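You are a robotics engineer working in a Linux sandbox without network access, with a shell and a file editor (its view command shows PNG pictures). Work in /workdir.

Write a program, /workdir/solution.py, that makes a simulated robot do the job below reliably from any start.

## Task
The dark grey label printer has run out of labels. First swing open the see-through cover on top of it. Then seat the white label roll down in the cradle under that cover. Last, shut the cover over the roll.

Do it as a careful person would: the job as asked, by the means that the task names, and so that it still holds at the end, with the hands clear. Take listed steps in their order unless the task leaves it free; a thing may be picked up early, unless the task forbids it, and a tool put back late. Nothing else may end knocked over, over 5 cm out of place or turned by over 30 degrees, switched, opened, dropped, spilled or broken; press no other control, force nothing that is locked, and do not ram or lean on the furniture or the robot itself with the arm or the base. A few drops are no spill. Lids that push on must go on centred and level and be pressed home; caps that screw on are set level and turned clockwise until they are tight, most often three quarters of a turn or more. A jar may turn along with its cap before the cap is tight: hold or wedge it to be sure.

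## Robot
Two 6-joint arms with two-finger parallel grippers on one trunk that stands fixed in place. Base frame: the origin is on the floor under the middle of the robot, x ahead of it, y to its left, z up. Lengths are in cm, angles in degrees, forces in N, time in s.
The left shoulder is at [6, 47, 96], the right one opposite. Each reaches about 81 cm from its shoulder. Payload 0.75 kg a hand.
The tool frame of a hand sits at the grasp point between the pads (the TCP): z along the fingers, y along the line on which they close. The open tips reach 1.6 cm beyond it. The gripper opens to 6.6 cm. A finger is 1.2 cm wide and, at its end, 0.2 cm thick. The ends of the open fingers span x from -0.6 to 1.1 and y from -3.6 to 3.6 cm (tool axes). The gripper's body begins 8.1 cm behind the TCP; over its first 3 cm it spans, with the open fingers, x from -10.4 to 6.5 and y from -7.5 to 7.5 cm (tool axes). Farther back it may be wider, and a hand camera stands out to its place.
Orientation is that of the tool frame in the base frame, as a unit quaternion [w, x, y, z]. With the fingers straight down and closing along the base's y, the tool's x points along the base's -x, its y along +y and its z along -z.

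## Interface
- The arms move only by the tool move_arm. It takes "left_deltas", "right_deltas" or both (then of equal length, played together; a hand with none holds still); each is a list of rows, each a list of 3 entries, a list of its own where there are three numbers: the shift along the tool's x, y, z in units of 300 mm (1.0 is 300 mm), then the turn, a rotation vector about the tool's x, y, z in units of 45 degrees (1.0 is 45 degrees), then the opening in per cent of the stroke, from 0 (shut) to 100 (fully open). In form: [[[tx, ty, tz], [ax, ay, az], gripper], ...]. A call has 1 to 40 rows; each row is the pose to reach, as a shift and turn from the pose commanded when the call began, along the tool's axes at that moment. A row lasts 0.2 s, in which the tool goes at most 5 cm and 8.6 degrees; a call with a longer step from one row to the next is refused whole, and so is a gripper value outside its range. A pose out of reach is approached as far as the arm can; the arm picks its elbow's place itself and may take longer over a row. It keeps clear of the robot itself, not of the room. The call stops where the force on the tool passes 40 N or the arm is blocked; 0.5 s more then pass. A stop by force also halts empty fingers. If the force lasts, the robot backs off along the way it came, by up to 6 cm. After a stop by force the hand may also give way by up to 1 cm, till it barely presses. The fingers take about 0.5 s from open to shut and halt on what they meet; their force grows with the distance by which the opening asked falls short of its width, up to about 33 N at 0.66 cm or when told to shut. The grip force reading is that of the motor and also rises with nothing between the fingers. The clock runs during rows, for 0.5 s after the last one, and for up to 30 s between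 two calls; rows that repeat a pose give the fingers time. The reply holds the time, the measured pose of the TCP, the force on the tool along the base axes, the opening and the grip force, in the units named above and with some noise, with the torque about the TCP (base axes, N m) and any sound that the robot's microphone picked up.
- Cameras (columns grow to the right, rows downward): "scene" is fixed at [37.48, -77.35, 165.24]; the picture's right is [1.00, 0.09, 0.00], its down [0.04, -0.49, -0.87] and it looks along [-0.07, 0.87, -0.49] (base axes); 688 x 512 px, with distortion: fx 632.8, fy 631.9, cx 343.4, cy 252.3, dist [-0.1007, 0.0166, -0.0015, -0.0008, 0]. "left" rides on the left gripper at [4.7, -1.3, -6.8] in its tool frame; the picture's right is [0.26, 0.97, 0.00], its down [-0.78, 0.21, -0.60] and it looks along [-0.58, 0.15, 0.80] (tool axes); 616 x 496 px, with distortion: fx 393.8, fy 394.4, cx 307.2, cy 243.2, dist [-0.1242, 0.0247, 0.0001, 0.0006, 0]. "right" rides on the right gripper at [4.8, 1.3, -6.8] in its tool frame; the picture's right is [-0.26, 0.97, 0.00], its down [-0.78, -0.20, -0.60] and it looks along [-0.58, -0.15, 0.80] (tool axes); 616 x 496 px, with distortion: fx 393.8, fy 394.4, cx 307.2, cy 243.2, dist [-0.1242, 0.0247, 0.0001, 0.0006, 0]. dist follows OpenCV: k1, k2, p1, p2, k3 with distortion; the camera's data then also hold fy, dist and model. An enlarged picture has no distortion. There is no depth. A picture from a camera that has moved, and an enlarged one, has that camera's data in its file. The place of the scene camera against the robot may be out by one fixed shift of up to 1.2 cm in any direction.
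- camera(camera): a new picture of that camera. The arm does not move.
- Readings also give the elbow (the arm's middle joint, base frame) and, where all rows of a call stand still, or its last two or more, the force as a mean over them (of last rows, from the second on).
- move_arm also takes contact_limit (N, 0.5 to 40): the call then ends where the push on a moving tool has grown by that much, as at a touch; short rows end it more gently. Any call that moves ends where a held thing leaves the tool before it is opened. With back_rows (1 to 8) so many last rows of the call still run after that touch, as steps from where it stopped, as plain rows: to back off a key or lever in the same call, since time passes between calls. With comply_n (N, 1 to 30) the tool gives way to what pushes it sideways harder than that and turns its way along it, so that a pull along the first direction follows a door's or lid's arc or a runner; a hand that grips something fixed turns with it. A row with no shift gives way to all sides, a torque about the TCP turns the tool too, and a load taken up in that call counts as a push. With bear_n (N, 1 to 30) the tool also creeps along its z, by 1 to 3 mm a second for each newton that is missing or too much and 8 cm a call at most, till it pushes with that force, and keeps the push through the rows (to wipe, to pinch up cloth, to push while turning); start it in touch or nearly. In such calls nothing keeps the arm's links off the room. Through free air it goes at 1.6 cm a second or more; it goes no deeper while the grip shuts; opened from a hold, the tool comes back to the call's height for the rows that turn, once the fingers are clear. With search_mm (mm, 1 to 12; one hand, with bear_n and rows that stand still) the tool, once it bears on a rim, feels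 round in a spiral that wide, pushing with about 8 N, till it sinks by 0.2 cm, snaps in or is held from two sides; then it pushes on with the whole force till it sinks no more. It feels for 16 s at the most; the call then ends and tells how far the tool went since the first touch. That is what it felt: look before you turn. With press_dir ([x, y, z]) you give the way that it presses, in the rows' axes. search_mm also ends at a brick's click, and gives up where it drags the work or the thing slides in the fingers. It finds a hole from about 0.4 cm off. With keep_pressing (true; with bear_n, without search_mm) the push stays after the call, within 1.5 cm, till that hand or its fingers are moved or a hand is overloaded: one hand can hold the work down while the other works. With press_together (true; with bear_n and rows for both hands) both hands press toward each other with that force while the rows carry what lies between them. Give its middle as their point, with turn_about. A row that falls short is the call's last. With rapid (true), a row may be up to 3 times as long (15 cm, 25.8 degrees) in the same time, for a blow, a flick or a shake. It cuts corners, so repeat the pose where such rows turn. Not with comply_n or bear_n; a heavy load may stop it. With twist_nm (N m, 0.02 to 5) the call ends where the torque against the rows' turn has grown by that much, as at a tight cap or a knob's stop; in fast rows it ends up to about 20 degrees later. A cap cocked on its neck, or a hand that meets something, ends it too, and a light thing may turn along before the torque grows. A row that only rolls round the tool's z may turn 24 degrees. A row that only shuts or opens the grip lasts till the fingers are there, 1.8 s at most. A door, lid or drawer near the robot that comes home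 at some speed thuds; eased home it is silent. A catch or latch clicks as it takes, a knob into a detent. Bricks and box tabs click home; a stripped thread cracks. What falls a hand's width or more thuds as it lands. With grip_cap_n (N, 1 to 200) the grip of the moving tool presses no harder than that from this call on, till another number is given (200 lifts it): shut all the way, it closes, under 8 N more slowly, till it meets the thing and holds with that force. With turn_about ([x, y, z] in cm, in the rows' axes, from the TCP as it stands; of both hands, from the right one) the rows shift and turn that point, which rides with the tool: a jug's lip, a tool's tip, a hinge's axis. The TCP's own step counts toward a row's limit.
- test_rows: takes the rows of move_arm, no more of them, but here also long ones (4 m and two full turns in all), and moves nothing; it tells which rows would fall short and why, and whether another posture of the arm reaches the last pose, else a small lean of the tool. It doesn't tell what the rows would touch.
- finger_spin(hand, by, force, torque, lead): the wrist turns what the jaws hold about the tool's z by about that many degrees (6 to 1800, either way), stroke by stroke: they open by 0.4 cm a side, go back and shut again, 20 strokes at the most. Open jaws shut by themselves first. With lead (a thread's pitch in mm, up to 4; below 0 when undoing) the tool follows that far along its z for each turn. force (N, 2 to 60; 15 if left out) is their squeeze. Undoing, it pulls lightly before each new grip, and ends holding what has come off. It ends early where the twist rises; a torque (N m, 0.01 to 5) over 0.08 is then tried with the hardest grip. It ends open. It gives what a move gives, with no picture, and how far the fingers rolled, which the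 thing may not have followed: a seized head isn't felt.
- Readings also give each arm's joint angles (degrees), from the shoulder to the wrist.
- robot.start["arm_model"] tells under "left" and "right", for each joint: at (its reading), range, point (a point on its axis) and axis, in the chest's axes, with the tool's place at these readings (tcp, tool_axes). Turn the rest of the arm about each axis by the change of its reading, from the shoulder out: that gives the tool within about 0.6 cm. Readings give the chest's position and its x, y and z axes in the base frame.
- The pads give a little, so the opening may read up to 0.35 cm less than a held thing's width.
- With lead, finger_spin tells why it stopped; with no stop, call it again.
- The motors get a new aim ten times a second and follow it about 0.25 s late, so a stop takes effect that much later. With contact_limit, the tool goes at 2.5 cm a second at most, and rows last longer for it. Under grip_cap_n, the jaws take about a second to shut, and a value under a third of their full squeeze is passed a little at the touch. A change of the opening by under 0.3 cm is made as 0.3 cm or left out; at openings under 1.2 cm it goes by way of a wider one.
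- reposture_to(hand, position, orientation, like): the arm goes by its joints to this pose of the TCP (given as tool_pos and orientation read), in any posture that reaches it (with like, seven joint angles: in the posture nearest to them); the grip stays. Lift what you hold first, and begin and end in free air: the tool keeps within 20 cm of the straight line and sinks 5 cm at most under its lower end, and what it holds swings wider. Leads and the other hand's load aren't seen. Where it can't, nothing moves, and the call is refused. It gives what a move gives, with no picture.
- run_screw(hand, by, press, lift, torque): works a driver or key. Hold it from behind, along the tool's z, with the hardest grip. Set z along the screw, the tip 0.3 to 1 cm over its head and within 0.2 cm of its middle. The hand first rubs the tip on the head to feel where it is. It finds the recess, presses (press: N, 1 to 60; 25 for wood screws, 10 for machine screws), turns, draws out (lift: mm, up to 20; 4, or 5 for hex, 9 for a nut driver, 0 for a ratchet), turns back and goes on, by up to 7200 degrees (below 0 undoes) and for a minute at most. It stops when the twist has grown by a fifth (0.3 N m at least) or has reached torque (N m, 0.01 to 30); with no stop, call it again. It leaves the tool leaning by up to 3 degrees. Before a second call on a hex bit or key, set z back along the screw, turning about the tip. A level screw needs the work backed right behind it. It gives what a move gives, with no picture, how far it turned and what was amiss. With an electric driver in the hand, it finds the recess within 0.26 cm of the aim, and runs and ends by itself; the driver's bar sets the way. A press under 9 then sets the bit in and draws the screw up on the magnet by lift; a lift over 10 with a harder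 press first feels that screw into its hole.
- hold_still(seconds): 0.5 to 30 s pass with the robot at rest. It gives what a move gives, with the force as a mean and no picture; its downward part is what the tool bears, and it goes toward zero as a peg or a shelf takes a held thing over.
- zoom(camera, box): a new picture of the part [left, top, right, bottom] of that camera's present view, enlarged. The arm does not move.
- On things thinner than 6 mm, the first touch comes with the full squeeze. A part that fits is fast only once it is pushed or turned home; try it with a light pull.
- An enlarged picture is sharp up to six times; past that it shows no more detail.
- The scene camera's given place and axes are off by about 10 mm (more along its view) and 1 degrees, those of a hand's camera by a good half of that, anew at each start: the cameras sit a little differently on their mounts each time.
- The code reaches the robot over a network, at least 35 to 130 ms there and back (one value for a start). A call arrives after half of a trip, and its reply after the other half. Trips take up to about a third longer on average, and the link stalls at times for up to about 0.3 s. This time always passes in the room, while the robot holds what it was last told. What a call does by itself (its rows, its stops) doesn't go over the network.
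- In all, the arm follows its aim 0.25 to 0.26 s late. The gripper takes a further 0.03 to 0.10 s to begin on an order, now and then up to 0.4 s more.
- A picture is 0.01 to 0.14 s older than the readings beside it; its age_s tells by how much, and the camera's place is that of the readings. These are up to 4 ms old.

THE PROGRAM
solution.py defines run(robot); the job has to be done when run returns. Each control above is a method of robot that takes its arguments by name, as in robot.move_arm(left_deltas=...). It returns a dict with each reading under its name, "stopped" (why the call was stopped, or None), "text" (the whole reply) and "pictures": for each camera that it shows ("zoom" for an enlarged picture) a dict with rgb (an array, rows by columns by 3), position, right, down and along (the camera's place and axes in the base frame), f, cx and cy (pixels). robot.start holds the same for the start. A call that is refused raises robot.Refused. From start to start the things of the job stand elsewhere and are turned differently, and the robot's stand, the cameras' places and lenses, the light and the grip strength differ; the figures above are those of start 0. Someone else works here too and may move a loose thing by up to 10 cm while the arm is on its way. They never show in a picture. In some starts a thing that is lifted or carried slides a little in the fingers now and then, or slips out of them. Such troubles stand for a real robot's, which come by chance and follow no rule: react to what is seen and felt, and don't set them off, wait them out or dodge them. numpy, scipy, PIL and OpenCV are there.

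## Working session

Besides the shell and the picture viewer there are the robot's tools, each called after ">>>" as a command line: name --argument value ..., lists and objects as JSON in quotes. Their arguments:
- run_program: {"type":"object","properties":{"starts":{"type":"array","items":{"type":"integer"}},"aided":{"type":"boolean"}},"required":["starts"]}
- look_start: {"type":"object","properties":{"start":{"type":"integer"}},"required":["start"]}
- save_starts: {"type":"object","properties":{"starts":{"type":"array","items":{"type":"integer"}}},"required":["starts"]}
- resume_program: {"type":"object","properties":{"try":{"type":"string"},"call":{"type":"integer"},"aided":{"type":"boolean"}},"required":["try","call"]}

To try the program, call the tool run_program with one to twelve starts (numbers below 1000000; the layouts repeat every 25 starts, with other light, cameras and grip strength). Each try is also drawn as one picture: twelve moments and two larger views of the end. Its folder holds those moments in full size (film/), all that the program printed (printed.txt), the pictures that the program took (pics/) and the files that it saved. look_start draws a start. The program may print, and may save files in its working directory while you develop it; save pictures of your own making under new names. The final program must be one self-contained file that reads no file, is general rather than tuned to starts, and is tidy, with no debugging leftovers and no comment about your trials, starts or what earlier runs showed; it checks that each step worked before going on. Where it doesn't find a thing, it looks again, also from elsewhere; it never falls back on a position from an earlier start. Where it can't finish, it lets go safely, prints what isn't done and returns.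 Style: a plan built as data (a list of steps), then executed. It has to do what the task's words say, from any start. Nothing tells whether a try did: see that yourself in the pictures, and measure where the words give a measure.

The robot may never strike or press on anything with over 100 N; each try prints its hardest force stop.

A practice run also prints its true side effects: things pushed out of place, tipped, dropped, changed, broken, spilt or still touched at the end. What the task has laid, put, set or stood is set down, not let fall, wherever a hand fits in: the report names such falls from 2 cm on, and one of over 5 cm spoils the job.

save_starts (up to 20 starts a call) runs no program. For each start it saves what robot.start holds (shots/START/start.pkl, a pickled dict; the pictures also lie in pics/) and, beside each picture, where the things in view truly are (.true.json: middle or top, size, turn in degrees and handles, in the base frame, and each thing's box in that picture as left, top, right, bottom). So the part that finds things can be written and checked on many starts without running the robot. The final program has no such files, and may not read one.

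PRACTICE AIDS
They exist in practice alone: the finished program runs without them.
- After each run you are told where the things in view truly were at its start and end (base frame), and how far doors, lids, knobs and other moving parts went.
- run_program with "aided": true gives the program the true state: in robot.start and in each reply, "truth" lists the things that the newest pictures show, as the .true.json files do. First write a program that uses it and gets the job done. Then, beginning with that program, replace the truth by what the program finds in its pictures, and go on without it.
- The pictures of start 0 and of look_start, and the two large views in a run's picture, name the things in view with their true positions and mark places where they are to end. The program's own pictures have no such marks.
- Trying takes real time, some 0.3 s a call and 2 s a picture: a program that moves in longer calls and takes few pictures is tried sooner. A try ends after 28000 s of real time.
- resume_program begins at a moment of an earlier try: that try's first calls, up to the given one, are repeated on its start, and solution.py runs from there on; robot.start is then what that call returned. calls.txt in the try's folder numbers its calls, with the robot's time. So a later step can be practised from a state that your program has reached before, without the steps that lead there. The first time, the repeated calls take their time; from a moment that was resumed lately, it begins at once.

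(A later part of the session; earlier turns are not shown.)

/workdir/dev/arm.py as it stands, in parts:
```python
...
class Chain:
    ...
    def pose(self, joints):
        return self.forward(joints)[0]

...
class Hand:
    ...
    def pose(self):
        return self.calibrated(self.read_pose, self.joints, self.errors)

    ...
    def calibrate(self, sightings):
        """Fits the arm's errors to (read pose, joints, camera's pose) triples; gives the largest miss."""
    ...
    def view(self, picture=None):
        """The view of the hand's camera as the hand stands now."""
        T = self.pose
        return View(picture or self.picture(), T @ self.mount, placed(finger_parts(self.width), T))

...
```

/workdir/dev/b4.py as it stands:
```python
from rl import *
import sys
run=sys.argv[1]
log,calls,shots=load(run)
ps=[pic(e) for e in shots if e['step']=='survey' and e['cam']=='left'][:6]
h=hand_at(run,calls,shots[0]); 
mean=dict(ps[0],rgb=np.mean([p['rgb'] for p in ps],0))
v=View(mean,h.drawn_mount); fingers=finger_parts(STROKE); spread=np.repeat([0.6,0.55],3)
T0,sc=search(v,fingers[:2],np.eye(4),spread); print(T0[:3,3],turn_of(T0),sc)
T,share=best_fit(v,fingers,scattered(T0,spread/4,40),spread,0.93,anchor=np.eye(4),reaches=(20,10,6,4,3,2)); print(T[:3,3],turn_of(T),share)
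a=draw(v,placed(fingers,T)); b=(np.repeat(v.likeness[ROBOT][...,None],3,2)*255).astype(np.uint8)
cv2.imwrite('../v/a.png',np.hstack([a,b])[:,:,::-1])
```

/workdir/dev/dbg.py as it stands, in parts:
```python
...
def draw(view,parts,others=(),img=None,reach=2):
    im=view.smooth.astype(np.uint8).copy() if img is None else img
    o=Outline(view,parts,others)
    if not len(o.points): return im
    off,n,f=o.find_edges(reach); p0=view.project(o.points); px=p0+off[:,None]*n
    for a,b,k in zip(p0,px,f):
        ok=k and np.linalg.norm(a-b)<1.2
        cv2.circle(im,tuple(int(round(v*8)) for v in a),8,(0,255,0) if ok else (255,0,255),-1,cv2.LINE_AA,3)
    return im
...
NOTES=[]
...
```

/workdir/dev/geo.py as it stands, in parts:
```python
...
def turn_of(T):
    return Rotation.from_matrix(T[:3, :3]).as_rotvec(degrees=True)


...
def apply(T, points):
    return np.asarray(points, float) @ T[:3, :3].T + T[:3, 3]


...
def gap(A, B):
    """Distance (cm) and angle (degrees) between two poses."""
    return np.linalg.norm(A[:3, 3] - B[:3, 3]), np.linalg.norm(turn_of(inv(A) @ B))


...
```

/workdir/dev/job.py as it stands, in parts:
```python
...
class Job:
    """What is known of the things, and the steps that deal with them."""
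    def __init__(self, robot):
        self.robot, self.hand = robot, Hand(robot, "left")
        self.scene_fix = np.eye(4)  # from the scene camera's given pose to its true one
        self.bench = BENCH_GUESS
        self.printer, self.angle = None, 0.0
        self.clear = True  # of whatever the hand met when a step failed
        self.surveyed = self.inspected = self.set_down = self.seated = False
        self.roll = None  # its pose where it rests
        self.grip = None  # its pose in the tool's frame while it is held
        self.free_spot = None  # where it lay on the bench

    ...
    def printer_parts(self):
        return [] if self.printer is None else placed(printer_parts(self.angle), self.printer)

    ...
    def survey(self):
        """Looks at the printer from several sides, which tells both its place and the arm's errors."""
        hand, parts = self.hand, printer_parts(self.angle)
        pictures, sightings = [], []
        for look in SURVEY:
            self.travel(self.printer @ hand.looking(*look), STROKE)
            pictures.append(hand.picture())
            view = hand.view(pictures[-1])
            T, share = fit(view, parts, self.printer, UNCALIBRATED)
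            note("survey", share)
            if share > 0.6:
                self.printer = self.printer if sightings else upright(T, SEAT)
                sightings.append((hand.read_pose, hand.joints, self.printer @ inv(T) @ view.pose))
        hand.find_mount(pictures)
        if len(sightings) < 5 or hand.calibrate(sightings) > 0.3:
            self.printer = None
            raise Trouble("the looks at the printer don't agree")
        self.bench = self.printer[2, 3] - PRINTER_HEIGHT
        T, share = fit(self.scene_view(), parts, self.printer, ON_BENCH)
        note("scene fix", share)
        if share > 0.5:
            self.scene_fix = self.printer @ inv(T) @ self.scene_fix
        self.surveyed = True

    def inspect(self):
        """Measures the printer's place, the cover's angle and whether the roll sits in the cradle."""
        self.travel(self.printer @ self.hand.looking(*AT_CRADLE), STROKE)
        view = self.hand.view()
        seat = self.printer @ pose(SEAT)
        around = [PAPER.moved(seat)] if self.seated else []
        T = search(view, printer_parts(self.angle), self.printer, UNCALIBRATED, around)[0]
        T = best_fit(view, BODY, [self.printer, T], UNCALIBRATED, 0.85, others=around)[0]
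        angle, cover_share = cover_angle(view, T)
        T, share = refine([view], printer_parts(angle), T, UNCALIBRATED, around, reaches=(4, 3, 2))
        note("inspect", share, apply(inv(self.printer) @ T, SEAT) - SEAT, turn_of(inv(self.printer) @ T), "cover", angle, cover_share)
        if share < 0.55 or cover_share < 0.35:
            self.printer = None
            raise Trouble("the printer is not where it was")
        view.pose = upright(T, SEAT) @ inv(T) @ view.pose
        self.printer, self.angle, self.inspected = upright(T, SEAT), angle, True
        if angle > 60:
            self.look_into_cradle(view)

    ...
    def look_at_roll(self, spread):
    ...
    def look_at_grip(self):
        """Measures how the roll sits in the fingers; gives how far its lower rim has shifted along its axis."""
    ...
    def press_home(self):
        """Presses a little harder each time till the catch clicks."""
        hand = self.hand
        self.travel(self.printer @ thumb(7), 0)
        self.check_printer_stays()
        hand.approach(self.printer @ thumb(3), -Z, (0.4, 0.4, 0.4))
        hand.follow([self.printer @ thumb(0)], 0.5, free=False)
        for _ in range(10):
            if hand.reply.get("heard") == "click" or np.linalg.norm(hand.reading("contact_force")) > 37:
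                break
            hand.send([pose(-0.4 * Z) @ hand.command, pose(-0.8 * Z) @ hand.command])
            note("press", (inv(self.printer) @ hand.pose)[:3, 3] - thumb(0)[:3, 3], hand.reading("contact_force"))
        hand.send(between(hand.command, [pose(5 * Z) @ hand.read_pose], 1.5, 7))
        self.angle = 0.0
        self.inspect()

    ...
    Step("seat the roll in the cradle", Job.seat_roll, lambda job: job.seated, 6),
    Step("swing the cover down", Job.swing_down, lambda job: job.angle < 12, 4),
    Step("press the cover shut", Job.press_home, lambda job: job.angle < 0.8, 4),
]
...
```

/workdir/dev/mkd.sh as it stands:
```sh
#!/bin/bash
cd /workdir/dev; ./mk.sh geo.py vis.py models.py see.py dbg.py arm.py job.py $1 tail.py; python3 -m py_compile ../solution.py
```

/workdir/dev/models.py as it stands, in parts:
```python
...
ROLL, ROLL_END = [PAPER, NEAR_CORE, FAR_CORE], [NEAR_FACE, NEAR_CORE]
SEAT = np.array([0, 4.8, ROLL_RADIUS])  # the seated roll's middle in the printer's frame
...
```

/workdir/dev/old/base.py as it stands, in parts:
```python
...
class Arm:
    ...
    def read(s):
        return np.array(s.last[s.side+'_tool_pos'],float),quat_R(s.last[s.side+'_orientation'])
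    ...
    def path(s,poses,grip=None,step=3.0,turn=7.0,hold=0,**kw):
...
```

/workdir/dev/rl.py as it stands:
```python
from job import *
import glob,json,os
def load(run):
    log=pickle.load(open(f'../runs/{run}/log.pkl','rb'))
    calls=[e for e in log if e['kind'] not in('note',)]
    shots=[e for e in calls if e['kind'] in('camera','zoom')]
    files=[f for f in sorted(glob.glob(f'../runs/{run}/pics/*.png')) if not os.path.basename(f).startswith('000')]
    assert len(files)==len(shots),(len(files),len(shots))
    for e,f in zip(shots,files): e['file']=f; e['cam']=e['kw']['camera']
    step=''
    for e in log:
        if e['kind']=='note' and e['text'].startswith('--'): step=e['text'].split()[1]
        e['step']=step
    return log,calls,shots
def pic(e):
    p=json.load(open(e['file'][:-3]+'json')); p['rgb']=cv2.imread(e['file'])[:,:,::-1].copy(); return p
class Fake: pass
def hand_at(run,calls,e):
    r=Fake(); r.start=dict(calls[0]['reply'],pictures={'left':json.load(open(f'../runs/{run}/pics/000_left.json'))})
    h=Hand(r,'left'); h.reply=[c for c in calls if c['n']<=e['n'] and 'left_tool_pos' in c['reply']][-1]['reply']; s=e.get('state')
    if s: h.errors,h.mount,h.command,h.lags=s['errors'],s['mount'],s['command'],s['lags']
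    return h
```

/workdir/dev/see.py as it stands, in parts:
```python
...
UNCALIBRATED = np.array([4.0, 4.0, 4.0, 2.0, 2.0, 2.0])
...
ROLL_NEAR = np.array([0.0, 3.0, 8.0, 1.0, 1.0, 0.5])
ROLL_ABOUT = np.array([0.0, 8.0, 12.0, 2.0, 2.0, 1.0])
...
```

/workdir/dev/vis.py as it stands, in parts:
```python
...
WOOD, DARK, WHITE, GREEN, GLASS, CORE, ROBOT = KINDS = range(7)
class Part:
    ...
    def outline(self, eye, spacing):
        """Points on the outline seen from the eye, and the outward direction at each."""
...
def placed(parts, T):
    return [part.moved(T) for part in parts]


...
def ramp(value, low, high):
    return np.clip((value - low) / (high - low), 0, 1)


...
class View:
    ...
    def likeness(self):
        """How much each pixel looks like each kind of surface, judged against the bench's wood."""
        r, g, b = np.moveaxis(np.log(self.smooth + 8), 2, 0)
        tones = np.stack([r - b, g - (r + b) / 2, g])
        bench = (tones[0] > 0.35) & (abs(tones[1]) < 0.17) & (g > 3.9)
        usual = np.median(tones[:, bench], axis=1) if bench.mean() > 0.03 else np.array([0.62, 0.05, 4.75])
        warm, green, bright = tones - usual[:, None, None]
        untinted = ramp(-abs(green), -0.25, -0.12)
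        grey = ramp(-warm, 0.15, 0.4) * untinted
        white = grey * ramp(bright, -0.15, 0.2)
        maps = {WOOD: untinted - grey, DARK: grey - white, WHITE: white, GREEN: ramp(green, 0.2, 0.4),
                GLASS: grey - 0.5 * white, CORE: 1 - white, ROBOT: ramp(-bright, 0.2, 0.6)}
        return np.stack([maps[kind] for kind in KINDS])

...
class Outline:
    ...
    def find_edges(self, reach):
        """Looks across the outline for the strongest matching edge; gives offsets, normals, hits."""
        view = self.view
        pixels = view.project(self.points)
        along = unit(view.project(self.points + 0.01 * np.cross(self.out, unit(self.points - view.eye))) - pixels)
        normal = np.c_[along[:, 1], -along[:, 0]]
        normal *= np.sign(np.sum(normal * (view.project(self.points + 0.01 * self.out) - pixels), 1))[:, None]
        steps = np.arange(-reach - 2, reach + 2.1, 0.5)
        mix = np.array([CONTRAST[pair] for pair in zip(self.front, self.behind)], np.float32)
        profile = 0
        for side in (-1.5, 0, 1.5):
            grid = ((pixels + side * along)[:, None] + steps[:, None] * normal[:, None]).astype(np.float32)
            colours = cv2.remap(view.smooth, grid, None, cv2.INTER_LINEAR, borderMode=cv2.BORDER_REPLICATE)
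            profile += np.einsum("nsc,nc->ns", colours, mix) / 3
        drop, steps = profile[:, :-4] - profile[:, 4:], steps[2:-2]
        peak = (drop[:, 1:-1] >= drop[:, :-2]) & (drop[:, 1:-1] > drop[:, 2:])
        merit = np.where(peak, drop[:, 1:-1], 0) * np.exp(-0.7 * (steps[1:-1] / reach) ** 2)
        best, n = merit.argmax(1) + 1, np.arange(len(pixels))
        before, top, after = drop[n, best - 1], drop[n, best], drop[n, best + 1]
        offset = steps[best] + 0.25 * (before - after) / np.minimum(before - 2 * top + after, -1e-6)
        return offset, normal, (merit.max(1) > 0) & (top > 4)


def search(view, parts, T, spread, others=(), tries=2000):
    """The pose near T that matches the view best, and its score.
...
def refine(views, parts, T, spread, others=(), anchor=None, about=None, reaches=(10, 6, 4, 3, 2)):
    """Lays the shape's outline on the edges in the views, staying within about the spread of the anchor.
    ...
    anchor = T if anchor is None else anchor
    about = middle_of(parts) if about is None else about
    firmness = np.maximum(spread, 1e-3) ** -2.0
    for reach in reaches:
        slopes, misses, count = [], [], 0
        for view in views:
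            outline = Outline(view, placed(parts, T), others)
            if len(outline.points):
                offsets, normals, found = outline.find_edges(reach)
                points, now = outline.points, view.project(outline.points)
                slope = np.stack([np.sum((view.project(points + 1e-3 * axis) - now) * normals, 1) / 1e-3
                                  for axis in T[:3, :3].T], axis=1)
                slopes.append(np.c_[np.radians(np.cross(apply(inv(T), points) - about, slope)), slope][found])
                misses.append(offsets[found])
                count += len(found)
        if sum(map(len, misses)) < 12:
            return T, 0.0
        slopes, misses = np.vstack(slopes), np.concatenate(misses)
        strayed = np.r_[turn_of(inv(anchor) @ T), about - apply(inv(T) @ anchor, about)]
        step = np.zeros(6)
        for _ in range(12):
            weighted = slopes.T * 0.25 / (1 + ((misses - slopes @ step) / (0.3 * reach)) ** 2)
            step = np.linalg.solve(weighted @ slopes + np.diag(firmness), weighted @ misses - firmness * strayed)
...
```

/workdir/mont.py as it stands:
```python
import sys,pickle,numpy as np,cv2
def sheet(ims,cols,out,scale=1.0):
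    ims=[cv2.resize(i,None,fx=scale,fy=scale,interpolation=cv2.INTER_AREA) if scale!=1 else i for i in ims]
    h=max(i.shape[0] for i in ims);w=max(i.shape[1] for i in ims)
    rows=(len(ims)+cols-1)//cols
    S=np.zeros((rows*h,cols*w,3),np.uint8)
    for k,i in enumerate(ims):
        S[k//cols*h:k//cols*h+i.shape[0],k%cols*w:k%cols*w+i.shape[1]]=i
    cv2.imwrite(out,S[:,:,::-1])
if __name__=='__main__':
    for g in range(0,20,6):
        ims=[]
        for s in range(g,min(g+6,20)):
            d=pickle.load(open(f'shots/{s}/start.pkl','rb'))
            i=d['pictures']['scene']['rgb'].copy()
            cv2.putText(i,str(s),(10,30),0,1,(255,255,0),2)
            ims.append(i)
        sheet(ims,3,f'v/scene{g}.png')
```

>>> save_starts --starts '[125,126,127,128,129,130,131,132,133,134,135,136,137,138,139,140,141,142,143,27]'

```text
shots/125: start.pkl, pics/000_scene.true.json, pics/000_right.true.json, pics/000_left.true.json
shots/126: start.pkl, pics/000_scene.true.json, pics/000_right.true.json, pics/000_left.true.json
shots/127: start.pkl, pics/000_scene.true.json, pics/000_right.true.json, pics/000_left.true.json
shots/128: start.pkl, pics/000_scene.true.json, pics/000_right.true.json, pics/000_left.true.json
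shots/129: start.pkl, pics/000_scene.true.json, pics/000_right.true.json, pics/000_left.true.json
shots/130: start.pkl, pics/000_scene.true.json, pics/000_right.true.json, pics/000_left.true.json
shots/131: start.pkl, pics/000_scene.true.json, pics/000_right.true.json, pics/000_left.true.json
shots/132: start.pkl, pics/000_scene.true.json, pics/000_right.true.json, pics/000_left.true.json
shots/133: start.pkl, pics/000_scene.true.json, pics/000_right.true.json, pics/000_left.true.json
shots/134: start.pkl, pics/000_scene.true.json, pics/000_right.true.json, pics/000_left.true.json
shots/135: start.pkl, pics/000_scene.true.json, pics/000_right.true.json, pics/000_left.true.json
shots/136: start.pkl, pics/000_scene.true.json, pics/000_right.true.json, pics/000_left.true.json
shots/137: start.pkl, pics/000_scene.true.json, pics/000_right.true.json, pics/000_left.true.json
shots/138: start.pkl, pics/000_scene.true.json, pics/000_right.true.json, pics/000_left.true.json
shots/139: start.pkl, pics/000_scene.true.json, pics/000_right.true.json, pics/000_left.true.json
shots/140: start.pkl, pics/000_scene.true.json, pics/000_right.true.json, pics/000_left.true.json
shots/141: start.pkl, pics/000_scene.true.json, pics/000_right.true.json, pics/000_left.true.json
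shots/142: start.pkl, pics/000_scene.true.json, pics/000_right.true.json, pics/000_left.true.json
shots/143: start.pkl, pics/000_scene.true.json, pics/000_right.true.json, pics/000_left.true.json
shots/27: start.pkl, pics/000_scene.true.json, pics/000_right.true.json, pics/000_left.true.json
```

```bash
cd /workdir/dev && export OMP_NUM_THREADS=1 && cat > b7.py <<'E'
import glob,pickle,numpy as np
rows=[]
for d in glob.glob('../shots/*'):
    s=int(d.split('/')[-1]); P=pickle.load(open(d+'/start.pkl','rb'))['pictures']
    rows.append([s]+[v for c in('left','right','scene') for v in(int(P[c]['rgb'].mean()),int(100*(P[c]['rgb'].max(2)>250).mean()))])
rows=np.array(rows)
for i,c in ((1,'left'),(3,'right'),(5,'scene')):
    o=rows[np.argsort(rows[:,i])]
    print(c,'pct',np.percentile(rows[:,i],[0,5,25,50,75,95,100]))
    print(' low',o[:4][:,[0,i,i+1]].tolist(),' high',o[-8:][:,[0,i,i+1]].tolist())
    o=rows[np.argsort(rows[:,i+1])]; print(' sat',o[-8:][:,[0,i,i+1]].tolist())
print(rows[rows[:,0]==27])
P=pickle.load(open('../shots/27/start.pkl','rb'))['pictures']; print({k:v for k,v in P['left'].items() if k!='rgb'})
E
python3 b7.py
```

```text
left pct [ 68.    71.    79.    85.    92.5  105.05 196.  ]
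 low [[88, 68, 0], [16, 68, 0], [61, 70, 0], [92, 70, 0]]  high [[105, 105, 0], [87, 105, 0], [129, 105, 1], [8, 106, 0], [100, 107, 1], [81, 109, 2], [82, 113, 1], [27, 196, 53]]
 sat [[101, 83, 0], [102, 103, 1], [100, 107, 1], [139, 84, 1], [129, 105, 1], [82, 113, 1], [81, 109, 2], [27, 196, 53]]
right pct [ 68.    71.    80.    87.    95.25 105.15 121.  ]
 low [[117, 68, 0], [126, 68, 0], [125, 69, 0], [92, 69, 0]]  high [[80, 104, 6], [62, 105, 5], [69, 105, 8], [131, 108, 5], [10, 108, 5], [85, 113, 8], [102, 120, 12], [118, 121, 12]]
 sat [[131, 108, 5], [62, 105, 5], [105, 102, 5], [80, 104, 6], [69, 105, 8], [85, 113, 8], [118, 121, 12], [102, 120, 12]]
scene pct [ 61.    70.95  77.75  83.    91.   101.05 113.  ]
 low [[13, 61, 0], [108, 68, 0], [7, 68, 0], [88, 69, 0]]  high [[90, 99, 0], [80, 99, 0], [51, 101, 1], [67, 102, 0], [60, 105, 6], [81, 109, 1], [50, 110, 9], [84, 113, 6]]
 sat [[79, 92, 1], [51, 101, 1], [81, 109, 1], [106, 87, 2], [113, 94, 2], [84, 113, 6], [60, 105, 6], [50, 110, 9]]
[[ 27 196  53  95   1  89   0]]
{'position': array([ 20.02,  13.54, 127.68]), 'right': array([-0.2546,  0.967 ,  0.0083]), 'down': array([0.779 , 0.2   , 0.5943]), 'along': array([ 0.5731,  0.1579, -0.8041]), 'f': 393.8, 'cx': 307.2, 'cy': 243.2, 'fy': 394.4, 'dist': array([-1.242e-01,  2.470e-02,  1.000e-04,  6.000e-04,  0.000e+00]), 'model': 'radial', 'age_s': 0.093}
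```

```bash
cd /workdir/dev && export OMP_NUM_THREADS=1 && python3 - <<'E'
import re
s=open('vis.py').read()
a=s.index('        r, g, b = np.moveaxis(np.log'); b=s.index('        maps = {WOOD')
s=s[:a]+'''        r, g, b = np.moveaxis(np.log(self.smooth + 8), 2, 0)
        tones = np.stack([r - b, g - (r + b) / 2, g])
        washed = ramp(self.smooth, 225, 250)  # overexposure pales the wood and caps the white
        bench = (tones[0] > 0.35 - 0.25 * washed[..., 0]) & (abs(tones[1]) < 0.17) & (g > 3.9)
        usual = np.median(tones[:, bench], axis=1) if bench.mean() > 0.03 else np.array([0.62, 0.05, 4.75])
        warm, green, bright = tones - usual[:, None, None]
        untinted = ramp(-abs(green), -0.25, -0.12)
        grey = ramp(-warm / min(usual[0], 0.6), 0.25, 0.67) * untinted
        white = grey * np.maximum(ramp(bright, -0.15, 0.2), washed.min(2))
'''+s[b:]
open('vis.py','w').write(s)
E
cat > b8.py <<'E'
from rl import *
import sys
sys.path.insert(0,'..')
from mont import sheet
run=sys.argv[1]
log,calls,shots=load(run)
es=[e for e in shots if e['step']=='survey' and e['cam']=='left'][:6]
ims=[]; P=pose((48,-5,98.5))
for e in es:
    h=hand_at(run,calls,e); v=h.view(pic(e)); L=v.likeness
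    P=e['state']['printer']; parts=printer_parts(0)
    T0,sc=search(v,parts,P,UNCALIBRATED); T,sh=refine([v],parts,T0,UNCALIBRATED,anchor=P)
    print(round(sc,2),round(sh,2),T[:3,3],turn_of(T))
    m=(L[WOOD][...,None]*[200,120,40]+L[DARK][...,None]*[40,40,120]+L[WHITE][...,None]*255+L[GREEN][...,None]*[0,200,0]).clip(0,255).astype(np.uint8)
    ims.append(draw(v,placed(parts,T),img=m))
sheet(ims,3,'../v/a.png',0.7)
E
python3 b8.py 017_start27; python3 b4.py 017_start27 && cp ../v/a.png ../v/b.png;  python3 b8.py 017_start27 >/dev/null
```

```text
0.44 0.76 [46.26 -3.98 97.97] [ 0.9  -0.81 -2.49]
0.51 0.78 [46.23 -5.17 98.22] [ 0.8  -1.26 -2.01]
0.73 0.78 [48.55 -4.01 99.71] [ 2.43 -0.43  0.06]
0.68 0.73 [47.87 -4.12 99.87] [ 2.1  -0.    0.19]
0.57 0.67 [47.83 -3.53 98.62] [2.62 0.31 0.39]
0.51 0.78 [46.69 -5.72 98.05] [ 1.31 -1.13 -1.57]
[ 0.99 -0.49 -0.2 ] [0.12 0.04 0.03] 0.23409515458059543
[ 1.15 -0.57 -0.12] [0.57 0.14 0.29] 0.9720670391061452
```

View /workdir/v/a.png

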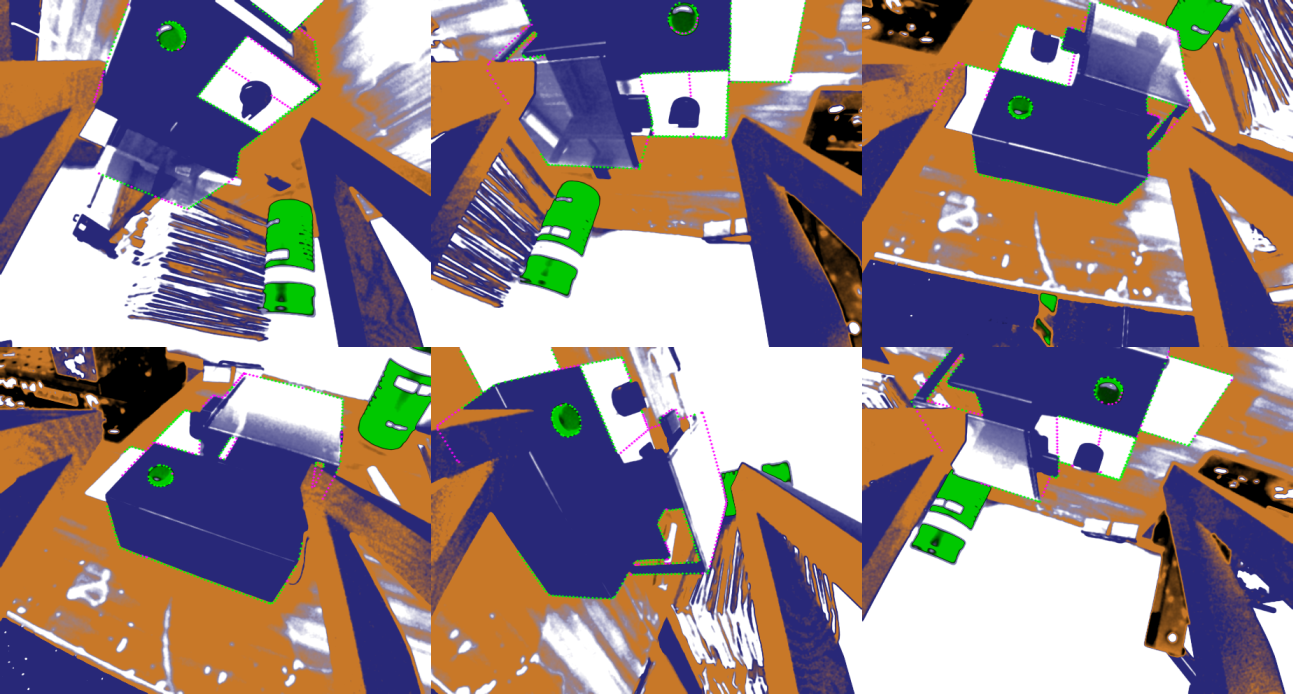

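```bash
cd /workdir/dev && export OMP_NUM_THREADS=1 && cat > rp.py <<'E'
"""replay perception on logged pictures: python3 rp.py gain runglob [what]"""
from rl import *
import sys,dbg
gain=float(sys.argv[1]); what=(sys.argv[3] if len(sys.argv)>3 else 'survey,inspect,roll,grip').split(',')
def mod(p,cam):
    if cam=='left' or 'scene' in what: p['rgb']=np.clip(p['rgb']*gain,0,255).astype(np.uint8)
    return p
class R:
    def camera(self,camera):
        e=self.q.pop(0); assert e['cam']==camera; return {'pictures':{camera:mod(pic(e),camera)}}
def job_at(run,calls,es):
    r=R(); r.start=dict(calls[0]['reply'],pictures={'left':json.load(open(f'../runs/{run}/pics/000_left.json'))}); r.q=list(es)
    j=Job(r); j.hand=hand_at(run,calls,es[0]); j.hand.robot=r; s=es[0]['state']
    j.printer,j.angle,j.roll,j.grip,j.scene_fix=s['printer'],s['angle'],s['roll'],s['grip'],s['scene_fix']
    j.bench=j.printer[2,3]-8.5
    def travel(*a,**k): j.hand.reply=hand_at(run,calls,r.q[0]).reply
    j.travel=travel
    return j
def nxt(log,e):
    i=[k for k,x in enumerate(log) if x is e][0]
    return next(x['text'] for x in log[i:] if x['kind']=='note'),next((x['state'] for x in log[i+1:] if 'state' in x),None)
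def last(k): return [[float(x) for x in __import__('re').findall(r'-?\d+\.?\d*',n)] for n in dbg.NOTES if n.startswith(k)]
for d in sorted(sum([glob.glob('../runs/'+g) for g in sys.argv[2].split(',')],[])):
    run=d.split('/')[-1]; log,calls,shots=load(run); out=[run]
    if 'survey' in what:
        es=[e for e in shots if e['step']=='survey'][-7:]
        if es[-1]['cam']=='scene':
            j=job_at(run,calls,es); dbg.NOTES.clear()
            try: j.survey(); ok=''
            except Trouble as t: ok=str(t)
            s=nxt(log,es[-1])[1]
            out.append('sv%.2f mt%.2f dm%.2f %s'%(min(x[0] for x in last('survey')),last('mount')[0][0],gap(j.hand.mount,s['mount'])[0],ok))
    res=collections.defaultdict(list)
    for e in shots:
        if e['cam']!='left' or e['step'] in('survey','find_printer'): continue
        txt,s=nxt(log,e); k=txt.split()[0]
        if k not in what or s is None: continue
        j=job_at(run,calls,[e]); dbg.NOTES.clear()
        try:
            if k=='inspect':
                j.set_down=j.seated=e['step'] in('swing_down','press_home'); j.set_down|=e['step']=='seat_roll'
                j.inspect(); res['ins'].append(last('inspect')[0][0]); res['cov'].append(last('inspect')[0][-1])
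                if s['printer'] is not None and txt.split()[-3]=='cover': res['-dang'].append(-abs(j.angle-float(txt.split()[-2]))); res['-dp'].append(-gap(j.printer@pose(SEAT),s['printer']@pose(SEAT))[0])
                if e['step']=='seat_roll': res['crad'].append(last('cradle')[0][0]*(1 if j.seated else -1))
                if e['step']=='swing_open': res['-empty'].append(-last('cradle')[0][0])
            if k=='roll':
                j.look_at_roll(ROLL_ABOUT if not res['roll'] else ROLL_NEAR); res['roll'].append(last('roll')[0][0]); res['-dr'].append(-gap(j.roll,s['roll'])[0])
            if k=='grip':
                j.look_at_grip(); res['grip'].append(last('grip')[0][1])
                if s['grip'] is not None: res['-dg'].append(-np.linalg.norm(apply(j.grip,-3.1*Z)-apply(s['grip'],-3.1*Z)))
        except Trouble as t: out.append(f"!{k}{e['n']}:{dbg.NOTES[-1][:14]}")
    print(*out,*['%s%.2f'%(k.strip('-'),abs(min(v)) if k[0]=='-' else min(v)) for k,v in res.items() if v],flush=True)
E
(python3 rp.py 1 '016_start1[2-9]' > o1.txt 2>&1 &  python3 rp.py 2.6 '016_start1[2-9]' > o2.txt 2>&1; wait); cat o1.txt; echo; cat o2.txt
```

```text
Traceback (most recent call last):
  File "/workdir/dev/rp.py", line 29, in <module>
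    try: j.survey(); ok=''
         ~~~~~~~~^^
  File "/workdir/dev/job.py", line 146, in survey
    pictures.append(hand.picture())
                    ~~~~~~~~~~~~^^
  File "/workdir/dev/arm.py", line 194, in picture
    return self.robot.camera(camera=self.side)["pictures"][self.side]
           ~~~~~~~~~~~~~~~~~^^^^^^^^^^^^^^^^^^
  File "/workdir/dev/rp.py", line 10, in camera
    e=self.q.pop(0); assert e['cam']==camera; return {'pictures':{camera:mod(pic(e),camera)}}
                            ^^^^^^^^^^^^^^^^
AssertionError

Traceback (most recent call last):
  File "/workdir/dev/rp.py", line 29, in <module>
    try: j.survey(); ok=''
         ~~~~~~~~^^
  File "/workdir/dev/job.py", line 146, in survey
    pictures.append(hand.picture())
                    ~~~~~~~~~~~~^^
  File "/workdir/dev/arm.py", line 194, in picture
    return self.robot.camera(camera=self.side)["pictures"][self.side]
           ~~~~~~~~~~~~~~~~~^^^^^^^^^^^^^^^^^^
  File "/workdir/dev/rp.py", line 10, in camera
    e=self.q.pop(0); assert e['cam']==camera; return {'pictures':{camera:mod(pic(e),camera)}}
                            ^^^^^^^^^^^^^^^^
AssertionError
```

```bash
cd /workdir/dev && export OMP_NUM_THREADS=1 && python3 - <<'E'
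s=open('rp.py').read()
s=s.replace("es=[e for e in shots if e['step']=='survey'][-7:]","es=[e for e in shots if e['step']=='survey' and e['cam']=='left'][-6:]; es+=[e for e in shots if e['n']>es[-1]['n']][:1]")
s=s.replace("if es[-1]['cam']=='scene':","if len(es)==7 and es[-1]['cam']=='scene':")
open('rp.py','w').write(s)
E
(python3 rp.py 1 '016_start1[2-9]' > o1.txt 2>&1 &  python3 rp.py 2.6 '016_start1[2-9]' > o2.txt 2>&1; wait); cat o1.txt; echo; cat o2.txt
```

```text
016_start12 sv0.93 mt0.99 dm0.00  ins0.85 cov0.77 dang0.00 dp0.00 empty0.32 roll1.77 dr0.00 grip0.92 dg0.00 crad1.64
016_start13 sv0.85 mt0.99 dm0.00  ins0.82 cov0.71 dang0.00 dp0.00 empty0.19 roll1.79 dr0.00 grip0.93 dg0.00 crad1.75
016_start14 sv0.87 mt0.99 dm0.00  ins0.82 cov0.65 dang0.00 dp0.00 empty0.23 roll1.89 dr0.00 grip0.91 dg0.00 crad1.70
016_start15 sv0.81 mt0.99 dm0.00  ins0.86 cov0.75 dang0.00 dp0.00 empty0.18 roll1.85 dr0.00 grip0.93 dg0.00 crad1.70
016_start16 sv0.89 mt1.00 dm0.00  ins0.83 cov0.71 dang0.01 dp0.00 empty0.12 roll1.82 dr0.00 grip0.95 dg0.00 crad1.70
016_start17 sv0.85 mt1.00 dm0.00  ins0.85 cov0.76 dang0.01 dp0.00 empty0.21 roll1.84 dr0.00 grip0.71 dg0.00 crad1.64
016_start18 sv0.84 mt0.99 dm0.00  ins0.82 cov0.70 dang0.01 dp0.00 empty0.21 roll1.85 dr0.00 grip0.95 dg0.00 crad1.76
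016_start19 sv0.86 mt0.99 dm0.00  ins0.84 cov0.73 dang0.00 dp0.00 empty0.19 roll1.82 dr0.00 grip0.97 dg0.00 crad1.77

016_start12 sv0.75 mt0.99 dm0.03  !grip61:grip 6.11 0.49 ins0.68 cov0.40 dang1.67 dp0.09 empty0.18 roll1.58 dr0.09 grip0.61 dg0.02 crad1.47
016_start13 sv0.82 mt0.99 dm0.02  ins0.80 cov0.54 dang0.45 dp0.04 empty0.46 roll1.77 dr0.02 grip0.81 dg0.02 crad1.54
016_start14 sv0.68 mt0.99 dm0.05  !grip51:grip 6.11 0.39 !grip53:grip 6.11 0.44 ins0.69 cov0.43 dang1.07 dp0.09 empty0.34 roll1.53 dr0.16 grip0.66 dg0.13 crad1.63
016_start15 sv0.66 mt0.99 dm0.05  !inspect82:inspect 0.74 [ ins0.70 cov0.38 dang1.23 dp0.08 empty0.36 roll1.60 dr0.09 grip0.61 dg0.11 crad1.60
016_start16 sv0.75 mt1.00 dm0.03 the looks at the printer don't agree ins0.77 cov0.44 dang0.35 dp0.05 empty0.25 roll1.56 dr0.18 grip0.61 dg0.39 crad1.70
016_start17 sv0.78 mt1.00 dm0.04  !grip55:grip 6.12 0.48 ins0.72 cov0.45 dang1.36 dp0.09 empty0.23 roll1.77 dr0.08 grip0.77 dg0.01 crad1.63
016_start18 sv0.69 mt0.99 dm0.06 the looks at the printer don't agree !grip52:grip 6.11 0.40 ins0.67 cov0.36 dang1.51 dp0.08 empty0.27 roll1.59 dr0.22 grip0.51 dg0.38 crad1.68
016_start19 sv0.81 mt0.99 dm0.02  ins0.79 cov0.45 dang0.35 dp0.05 empty0.28 roll1.64 dr0.11 grip0.55 dg0.42 crad1.70
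```

```bash
cd /workdir/dev && ./mkd.sh
```

```text
(no output)
```

>>> run_program --starts '[27]' --aided true

```text
start 27: the program ran to its end; ended at 254 s after 112 calls; force stops 0; side effects: none; picture: runs/022_start27/film.png
truly, at the start (base frame, cm): label printer roll cover middle [48.0, 1.1, 104.2], turned to -0.0 degrees (shut 0.0, open 90.0); label roll middle [35.9, 37.1, 93.1], turned 127.0 degrees; label printer print button middle [43.5, 8.5, 98.8], slid to -0.0 (shut 0.0, open 0.4); label printer product dial middle [52.2, 8.0, 99.6], turned to 0.0 degrees (shut 0.0, open 120.0); label printer middle [48.0, 6.7, 96.2], turned -180.0 degrees
truly, at the end (base frame, cm): label printer roll cover middle [48.0, 1.2, 104.2], turned to -0.0 degrees (shut 0.0, open 90.0); label roll middle [48.1, -0.3, 101.6], turned 179.0 degrees; label printer print button middle [43.5, 8.5, 98.9], slid to -0.0 (shut 0.0, open 0.4); label printer middle [48.0, 6.8, 96.2], turned -180.0 degrees; label printer product dial middle [52.2, 8.0, 99.6], turned to 0.0 degrees (shut 0.0, open 120.0); label printer cord middle [53.3, -7.1, 92.0]; wax marker middle [61.2, -17.3, 91.3], turned -158.0 degrees; label printer plug middle [69.9, -8.0, 92.1], turned -90.0 degrees
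truly, parts that move: label printer roll cover turns from 0 (shut) to 90 (open) degrees: -0 at the start, -0 to 88.8 on the way, -0 at the end; label printer print button slides from 0 (shut) to 4 (open) mm: -0 at the start, -0 to -0 on the way, -0 at the end; label printer product dial turns from 0 (shut) to 120 (open) degrees: 0 at the start, 0 to 0 on the way, 0 at the end; briquette press ram slides from -2 (shut) to 50 (open) mm: 0 at the start, 0 to 0 on the way, 0 at the end; wipes tub lid turns from 0 (shut) to 120 (open) degrees: -0 at the start, -0 to -0 on the way, -0 at the end
Could not pick up the roll: the roll is not properly in the fingers
Could not press the cover shut: the printer is not where it was
The roll is seated and the cover is shut over it.
```

```bash
cd /workdir/dev && export OMP_NUM_THREADS=1 && grep -v 'approach\|^press\|^stays' ../runs/022_start27/notes.txt | cut -c1-110 | tail -n +9; cat > b9.py <<'E'
from rl import *
import sys
sys.path.insert(0,'..')
from mont import sheet
run=sys.argv[1]; ns=[int(x) for x in sys.argv[2].split(',')] if len(sys.argv)>2 else None
log,calls,shots=load(run)
ims=[]
for e in shots:
    if e['cam']!='left' or e['step']=='survey': continue
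    i=[k for k,x in enumerate(log) if x is e][0]
    txt=next(x['text'] for x in log[i:] if x['kind']=='note'); s=next((x['state'] for x in log[i+1:] if 'state' in x),e['state'])
    if ns is None: print(e['n'],txt.split()[0],end='; '); continue
    if e['n'] not in ns: continue
    h=hand_at(run,calls,e); v=h.view(pic(e)); im=pic(e)['rgb']
    if txt.startswith('grip'):
        g=s['grip'] if s['grip'] is not None else e['state']['grip']; im=draw(v,placed(ROLL_END,h.pose@g),img=im)
    elif txt.startswith('roll') and s['roll'] is not None: im=draw(v,placed(ROLL,s['roll']),img=im)
    elif txt.startswith('insp'):
        P=s['printer'] if s['printer'] is not None else e['state']['printer']
        im=draw(v,placed(printer_parts(s['angle']),P),img=im)
    cv2.putText(im,str(e['n']),(10,30),0,1,(255,0,0),2); ims.append(im)
if ims: sheet(ims,3,'../v/a.png',0.8)
E
python3 b9.py 022_start27
```

```text
mount 0.97 [ 1.15 -0.57 -0.12] [0.56 0.15 0.23]
calibration [0.07 0.23 0.03 0.21 0.28 0.13] [ 2.48  0.12  0.8   0.46 -0.52  2.29]
scene fix 0.82
-- inspect call 16 T: cover -0.0 printer ([48.0, 6.7], -180.0) roll ([35.9, 37.1, 93.1], 127.0, 0)
inspect 0.74 [0.1  0.04 0.08] [-0.31  0.15  0.16] cover 0.59 0.42
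-- unlatch call 19 T: cover -0.0 printer ([48.0, 6.7], -180.0) roll ([35.9, 37.1, 93.1], 127.0, 0)
pry 1.93
-- swing_open call 26 T: cover 9.5 printer ([48.0, 6.8], 180.0) roll ([35.9, 37.1, 93.1], 127.0, 0)
inspect 0.72 [ 0.01 -0.01 -0.08] [-0.71  0.12 -1.14] cover 88.69 0.48
cradle 0.33 [-0.82 -0.37  4.01] [ 0.79  0.12 -0.6 ]
-- find_roll call 32 T: cover 88.7 printer ([48.0, 6.8], 180.0) roll ([35.9, 37.1, 93.1], 127.0, 0)
find [(35.9, 38.9, 92.2, 1.62), (57.9, -22.2, 92.6, 1.12), (56.4, -30.0, 92.6, 0.58), (64.0, -28.3, 93.7, 0.54
roll 1.60 [ 0.16 -0.17  0.21] [-0.01  0.86 -0.45]
-- pick_up call 37 T: cover 88.7 printer ([48.0, 6.8], 180.0) roll ([35.9, 37.1, 93.1], 127.0, 0)
roll 1.69 [ 0.08  0.05 -0.  ] [-0.01 -0.53  0.17]
at grasp [-0.1   0.01 -0.03]
grip 6.59 0.43 [-0.34 -0.52  0.48] [-0.16 -3.65 -0.36]
TROUBLE the roll is not properly in the fingers
-- back_off call 43 T: cover 88.7 printer ([48.0, 6.8], 180.0) roll ([35.9, 37.1, 93.1], 127.0, 0)
-- inspect call 46 T: cover 88.7 printer ([48.0, 6.8], 180.0) roll ([35.8, 37.1, 93.1], 127.0, 2)
inspect 0.77 [-0.05 -0.01  0.01] [-0.6   0.12  0.17] cover 88.49 0.48
cradle 0.12 [-0.23  0.12  1.66] [ 0.79 -0.05  0.61]
-- find_roll call 49 T: cover 88.7 printer ([48.0, 6.8], 180.0) roll ([35.8, 37.1, 93.1], 127.0, 2)
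find [(36.0, 38.1, 92.9, 1.63), (57.9, -22.4, 92.9, 1.15), (56.4, -30.0, 92.6, 0.59), (64.0, -28.3, 93.9, 0.6)
roll 1.54 [-0.5   0.06 -0.51] [ 0.    1.41 -0.18]
-- pick_up call 54 T: cover 88.7 printer ([48.0, 6.8], 180.0) roll ([35.8, 37.1, 93.1], 127.0, 2)
roll 1.76 [ 0.05  0.04 -0.02] [-0.   -0.35  0.06]
at grasp [-0.02  0.05  0.03]
grip 6.59 0.71 [ 0.1   0.01 -0.02] [0.08 0.03 0.02]
grip 6.11 0.71 [0.   0.03 0.06] [-0.03  0.    0.11]
-- seat_roll call 63 T: cover 88.7 printer ([48.0, 6.8], 180.0) roll ([35.4, 38.2, 97.6], 127.0, 1)
grip 6.11 0.69 [-0. -0. -0.] [-0.02  0.05 -0.03]
grip 6.11 0.61 [-0.01  0.    0.01] [ 0.02 -0.15 -0.01]
grip 6.11 0.54 [ 0.04 -0.02  0.1 ] [-0.   -1.56 -0.24]
  entry [0.06 5.05 4.66] [-1.87 -0.25]
grip 6.11 0.62 [-0.01  0.03 -0.  ] [-0.02  0.02  0.44]
  dipped [-4.16  4.43  2.62  3.84  4.45  2.69]
  down [ 0.01 -0.07  0.25]
inspect 0.70 [0.04 0.01 0.05] [-0.63 -0.07  0.12] cover 88.48 0.39
cradle 1.36 [-0.41 -0.01  0.14] [ 1.   -0.    0.01]
-- swing_down call 77 T: cover 88.8 printer ([48.0, 6.8], 180.0) roll ([48.1, -0.3, 101.6], 179.0, 16)
inspect 0.74 [ 0.04  0.01 -0.02] [-0.31  0.12  0.93] cover 3.23 0.40
-- press_home call 86 T: cover 2.6 printer ([48.0, 6.8], -180.0) roll ([48.1, -0.3, 101.6], 179.0, 16)
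!! 99 None click
inspect 0.64 [-0.01  0.09  0.02] [-0.29  0.14  0.15] cover 0.61 0.32
TROUBLE the printer is not where it was
-- back_off call 104 T: cover -0.0 printer ([48.0, 6.8], -180.0) roll ([48.1, -0.3, 101.6], 179.0, 16)
-- find_printer call 107 T: cover -0.0 printer ([48.0, 6.8], -180.0) roll ([48.1, -0.3, 101.6], 179.0, 16)
-- inspect call 109 T: cover -0.0 printer ([48.0, 6.8], -180.0) roll ([48.1, -0.3, 101.6], 179.0, 16)
inspect 0.67 [ 0.05  0.09 -0.03] [-0.31  0.09  0.01] cover 0.67 0.41
-- end call 112 T: cover -0.0 printer ([48.0, 6.8], -180.0) roll ([48.1, -0.3, 101.6], 179.0, 16)
18 inspect; 31 inspect; 36 roll; 39 roll; 42 grip; 48 inspect; 53 roll; 56 roll; 59 grip; 61 grip; 64 grip; 67 grip; 69 grip; 71 grip; 76 inspect; 85 inspect; 103 inspect; 111 inspect; 
```

```bash
cd /workdir/dev && export OMP_NUM_THREADS=1 && python3 b9.py 022_start27 39,42,69,76,103,18
```

```text
(no output)
```

View /workdir/v/a.png

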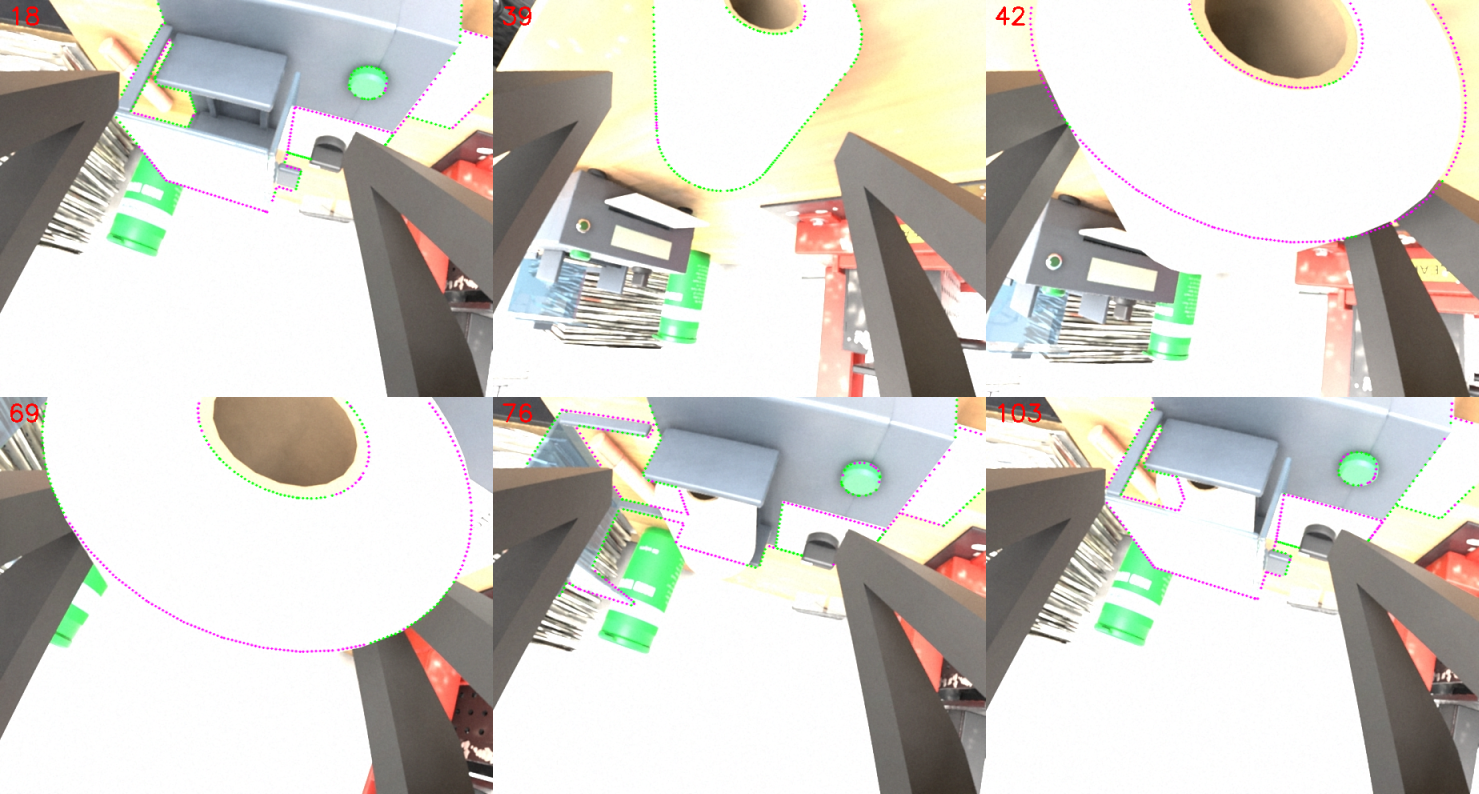

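```bash
cd /workdir/dev && export OMP_NUM_THREADS=1 && python3 - <<'E'
s=open('vis.py').read()
s=s.replace('''        """Looks across the outline for the strongest matching edge; gives offsets, normals, hits."""''','''        """Looks across the outline for the strongest matching edge.

        Gives offsets, normals, hits and the points that overexposure leaves blank."""''')
s=s.replace("return offset, normal, (merit.max(1) > 0) & (top > 4)","return offset, normal, (merit.max(1) > 0) & (top > 4), colours.min((1, 2)) > 245")
s=s.replace("offsets, normals, found = outline.find_edges(reach)","offsets, normals, found, blank = outline.find_edges(reach)")
s=s.replace("count += len(found)","count += len(found) - 0.7 * np.sum(blank & ~found)")
open('vis.py','w').write(s)
s=open('dbg.py').read()
s=s.replace("off,n,f=o.find_edges(reach)","off,n,f,_=o.find_edges(reach)")
open('dbg.py','w').write(s)
s=open('job.py').read()
s=s.replace("hand.calibrate(sightings) > 0.3","hand.calibrate(sightings) > 0.45")
s=s.replace("self.surveyed = self.inspected = self.set_down = self.seated = False","self.surveyed = self.inspected = self.set_down = self.seated = self.pressed = False")
s=s.replace('''        self.angle = 0.0
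        self.inspect()''','''        self.angle, self.pressed = 0.0, True
        self.inspect()''')
s=s.replace("lambda job: job.angle < 12, 4)","lambda job: job.seated and job.angle < 12, 4)")
s=s.replace("lambda job: job.angle < 0.8, 4)","lambda job: job.pressed and job.angle < 1.3, 4)")
s=s.replace("if share < 0.55 or cover_share < 0.35:","if share < 0.55 or cover_share < 0.3:")
open('job.py','w').write(s)
E
python3 rp.py 1 '022_start27'; python3 - <<'E'
import glob,re,json,numpy as np
for d in sorted(glob.glob('../runs/01[5-7]_*')):
    s=int(d.split('start')[1]); L=open(d+'/notes.txt').read().split('\n')
    f=[l for l in L if l.startswith('find')]
    if not f or '015' in d: continue
    c=max(eval(f[0][5:]),key=lambda r:r[3])
    t=[x for x in json.load(open(f'../shots/{s%25}/pics/000_scene.true.json')) if x['name']=='label roll'] if 0 else None
    j=json.load(open(f'../shots/{s%25}/pics/000_scene.true.json')); j=j if isinstance(j,list) else j['things']
    t=[x for x in j if x['name']=='label roll']
    print(s,np.round(np.array(c[:2])-t[0]['centre'][:2],1) if t else '?',c[3],end=' | ')
E
grep -h 'grip' ../runs/017_*/notes.txt | awk '{print}' | python3 -c "
import sys,re
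for l in sys.stdin:
    x=[float(v) for v in re.findall(r'-?\d+\.?\d*',l)]
    if x[0]<6.4 and (abs(x[4])>0.12 or abs(x[6])>1.5): print(l.strip())"
```

```text
022_start27 sv0.66 mt0.97 dm0.00  ins0.71 cov0.40 dang0.07 dp0.02 empty0.37 roll1.60 dr0.11 grip0.56 dg0.16 crad1.43
1 [-0.7 -0.4] 1.43 | 12 [ 1.1 -1.1] 1.66 | 13 [-0.5 -0.7] 1.7 | 14 [-1.  -0.9] 1.71 | 15 [ 1.  -0.4] 1.78 | 16 [-1.4  0.3] 1.92 | 17 [ 1.  -0.6] 1.88 | 18 [-1.4 -0.7] 1.96 | 19 [-0.8  2.1] 1.59 | 25 [ 0.2 -1.6] 1.9 | 26 [-0.6  0.9] 1.73 | 28 [-0.9 -0.5] 1.63 | 29 [-0.6  0.6] 1.9 | 30 [-0.5  0.5] 1.85 | 31 [1.1 1.1] 1.91 | 32 [ 0.2 -1.4] 1.24 | 33 [-2.   0.8] 1.94 | 34 [-1.   0.8] 1.91 | 36 [ 0.3 -0.2] 1.62 | 39 [-0.5 -1.7] 1.71 | grip 6.10 1.00 [-0.06  0.   -0.45] [-0.01 -1.43 -0.26]
grip 6.11 1.00 [ 0.01  0.   -0.44] [-0.01 -3.25  0.09]
grip 6.08 0.73 [0.01 0.02 0.14] [-0.   -0.05 -0.06]
grip 6.10 1.00 [-0.02 -0.   -0.51] [-0.   -1.6   0.04]
grip 6.12 1.00 [-0.02  0.01 -0.48] [-0.01 -3.11 -0.33]
```

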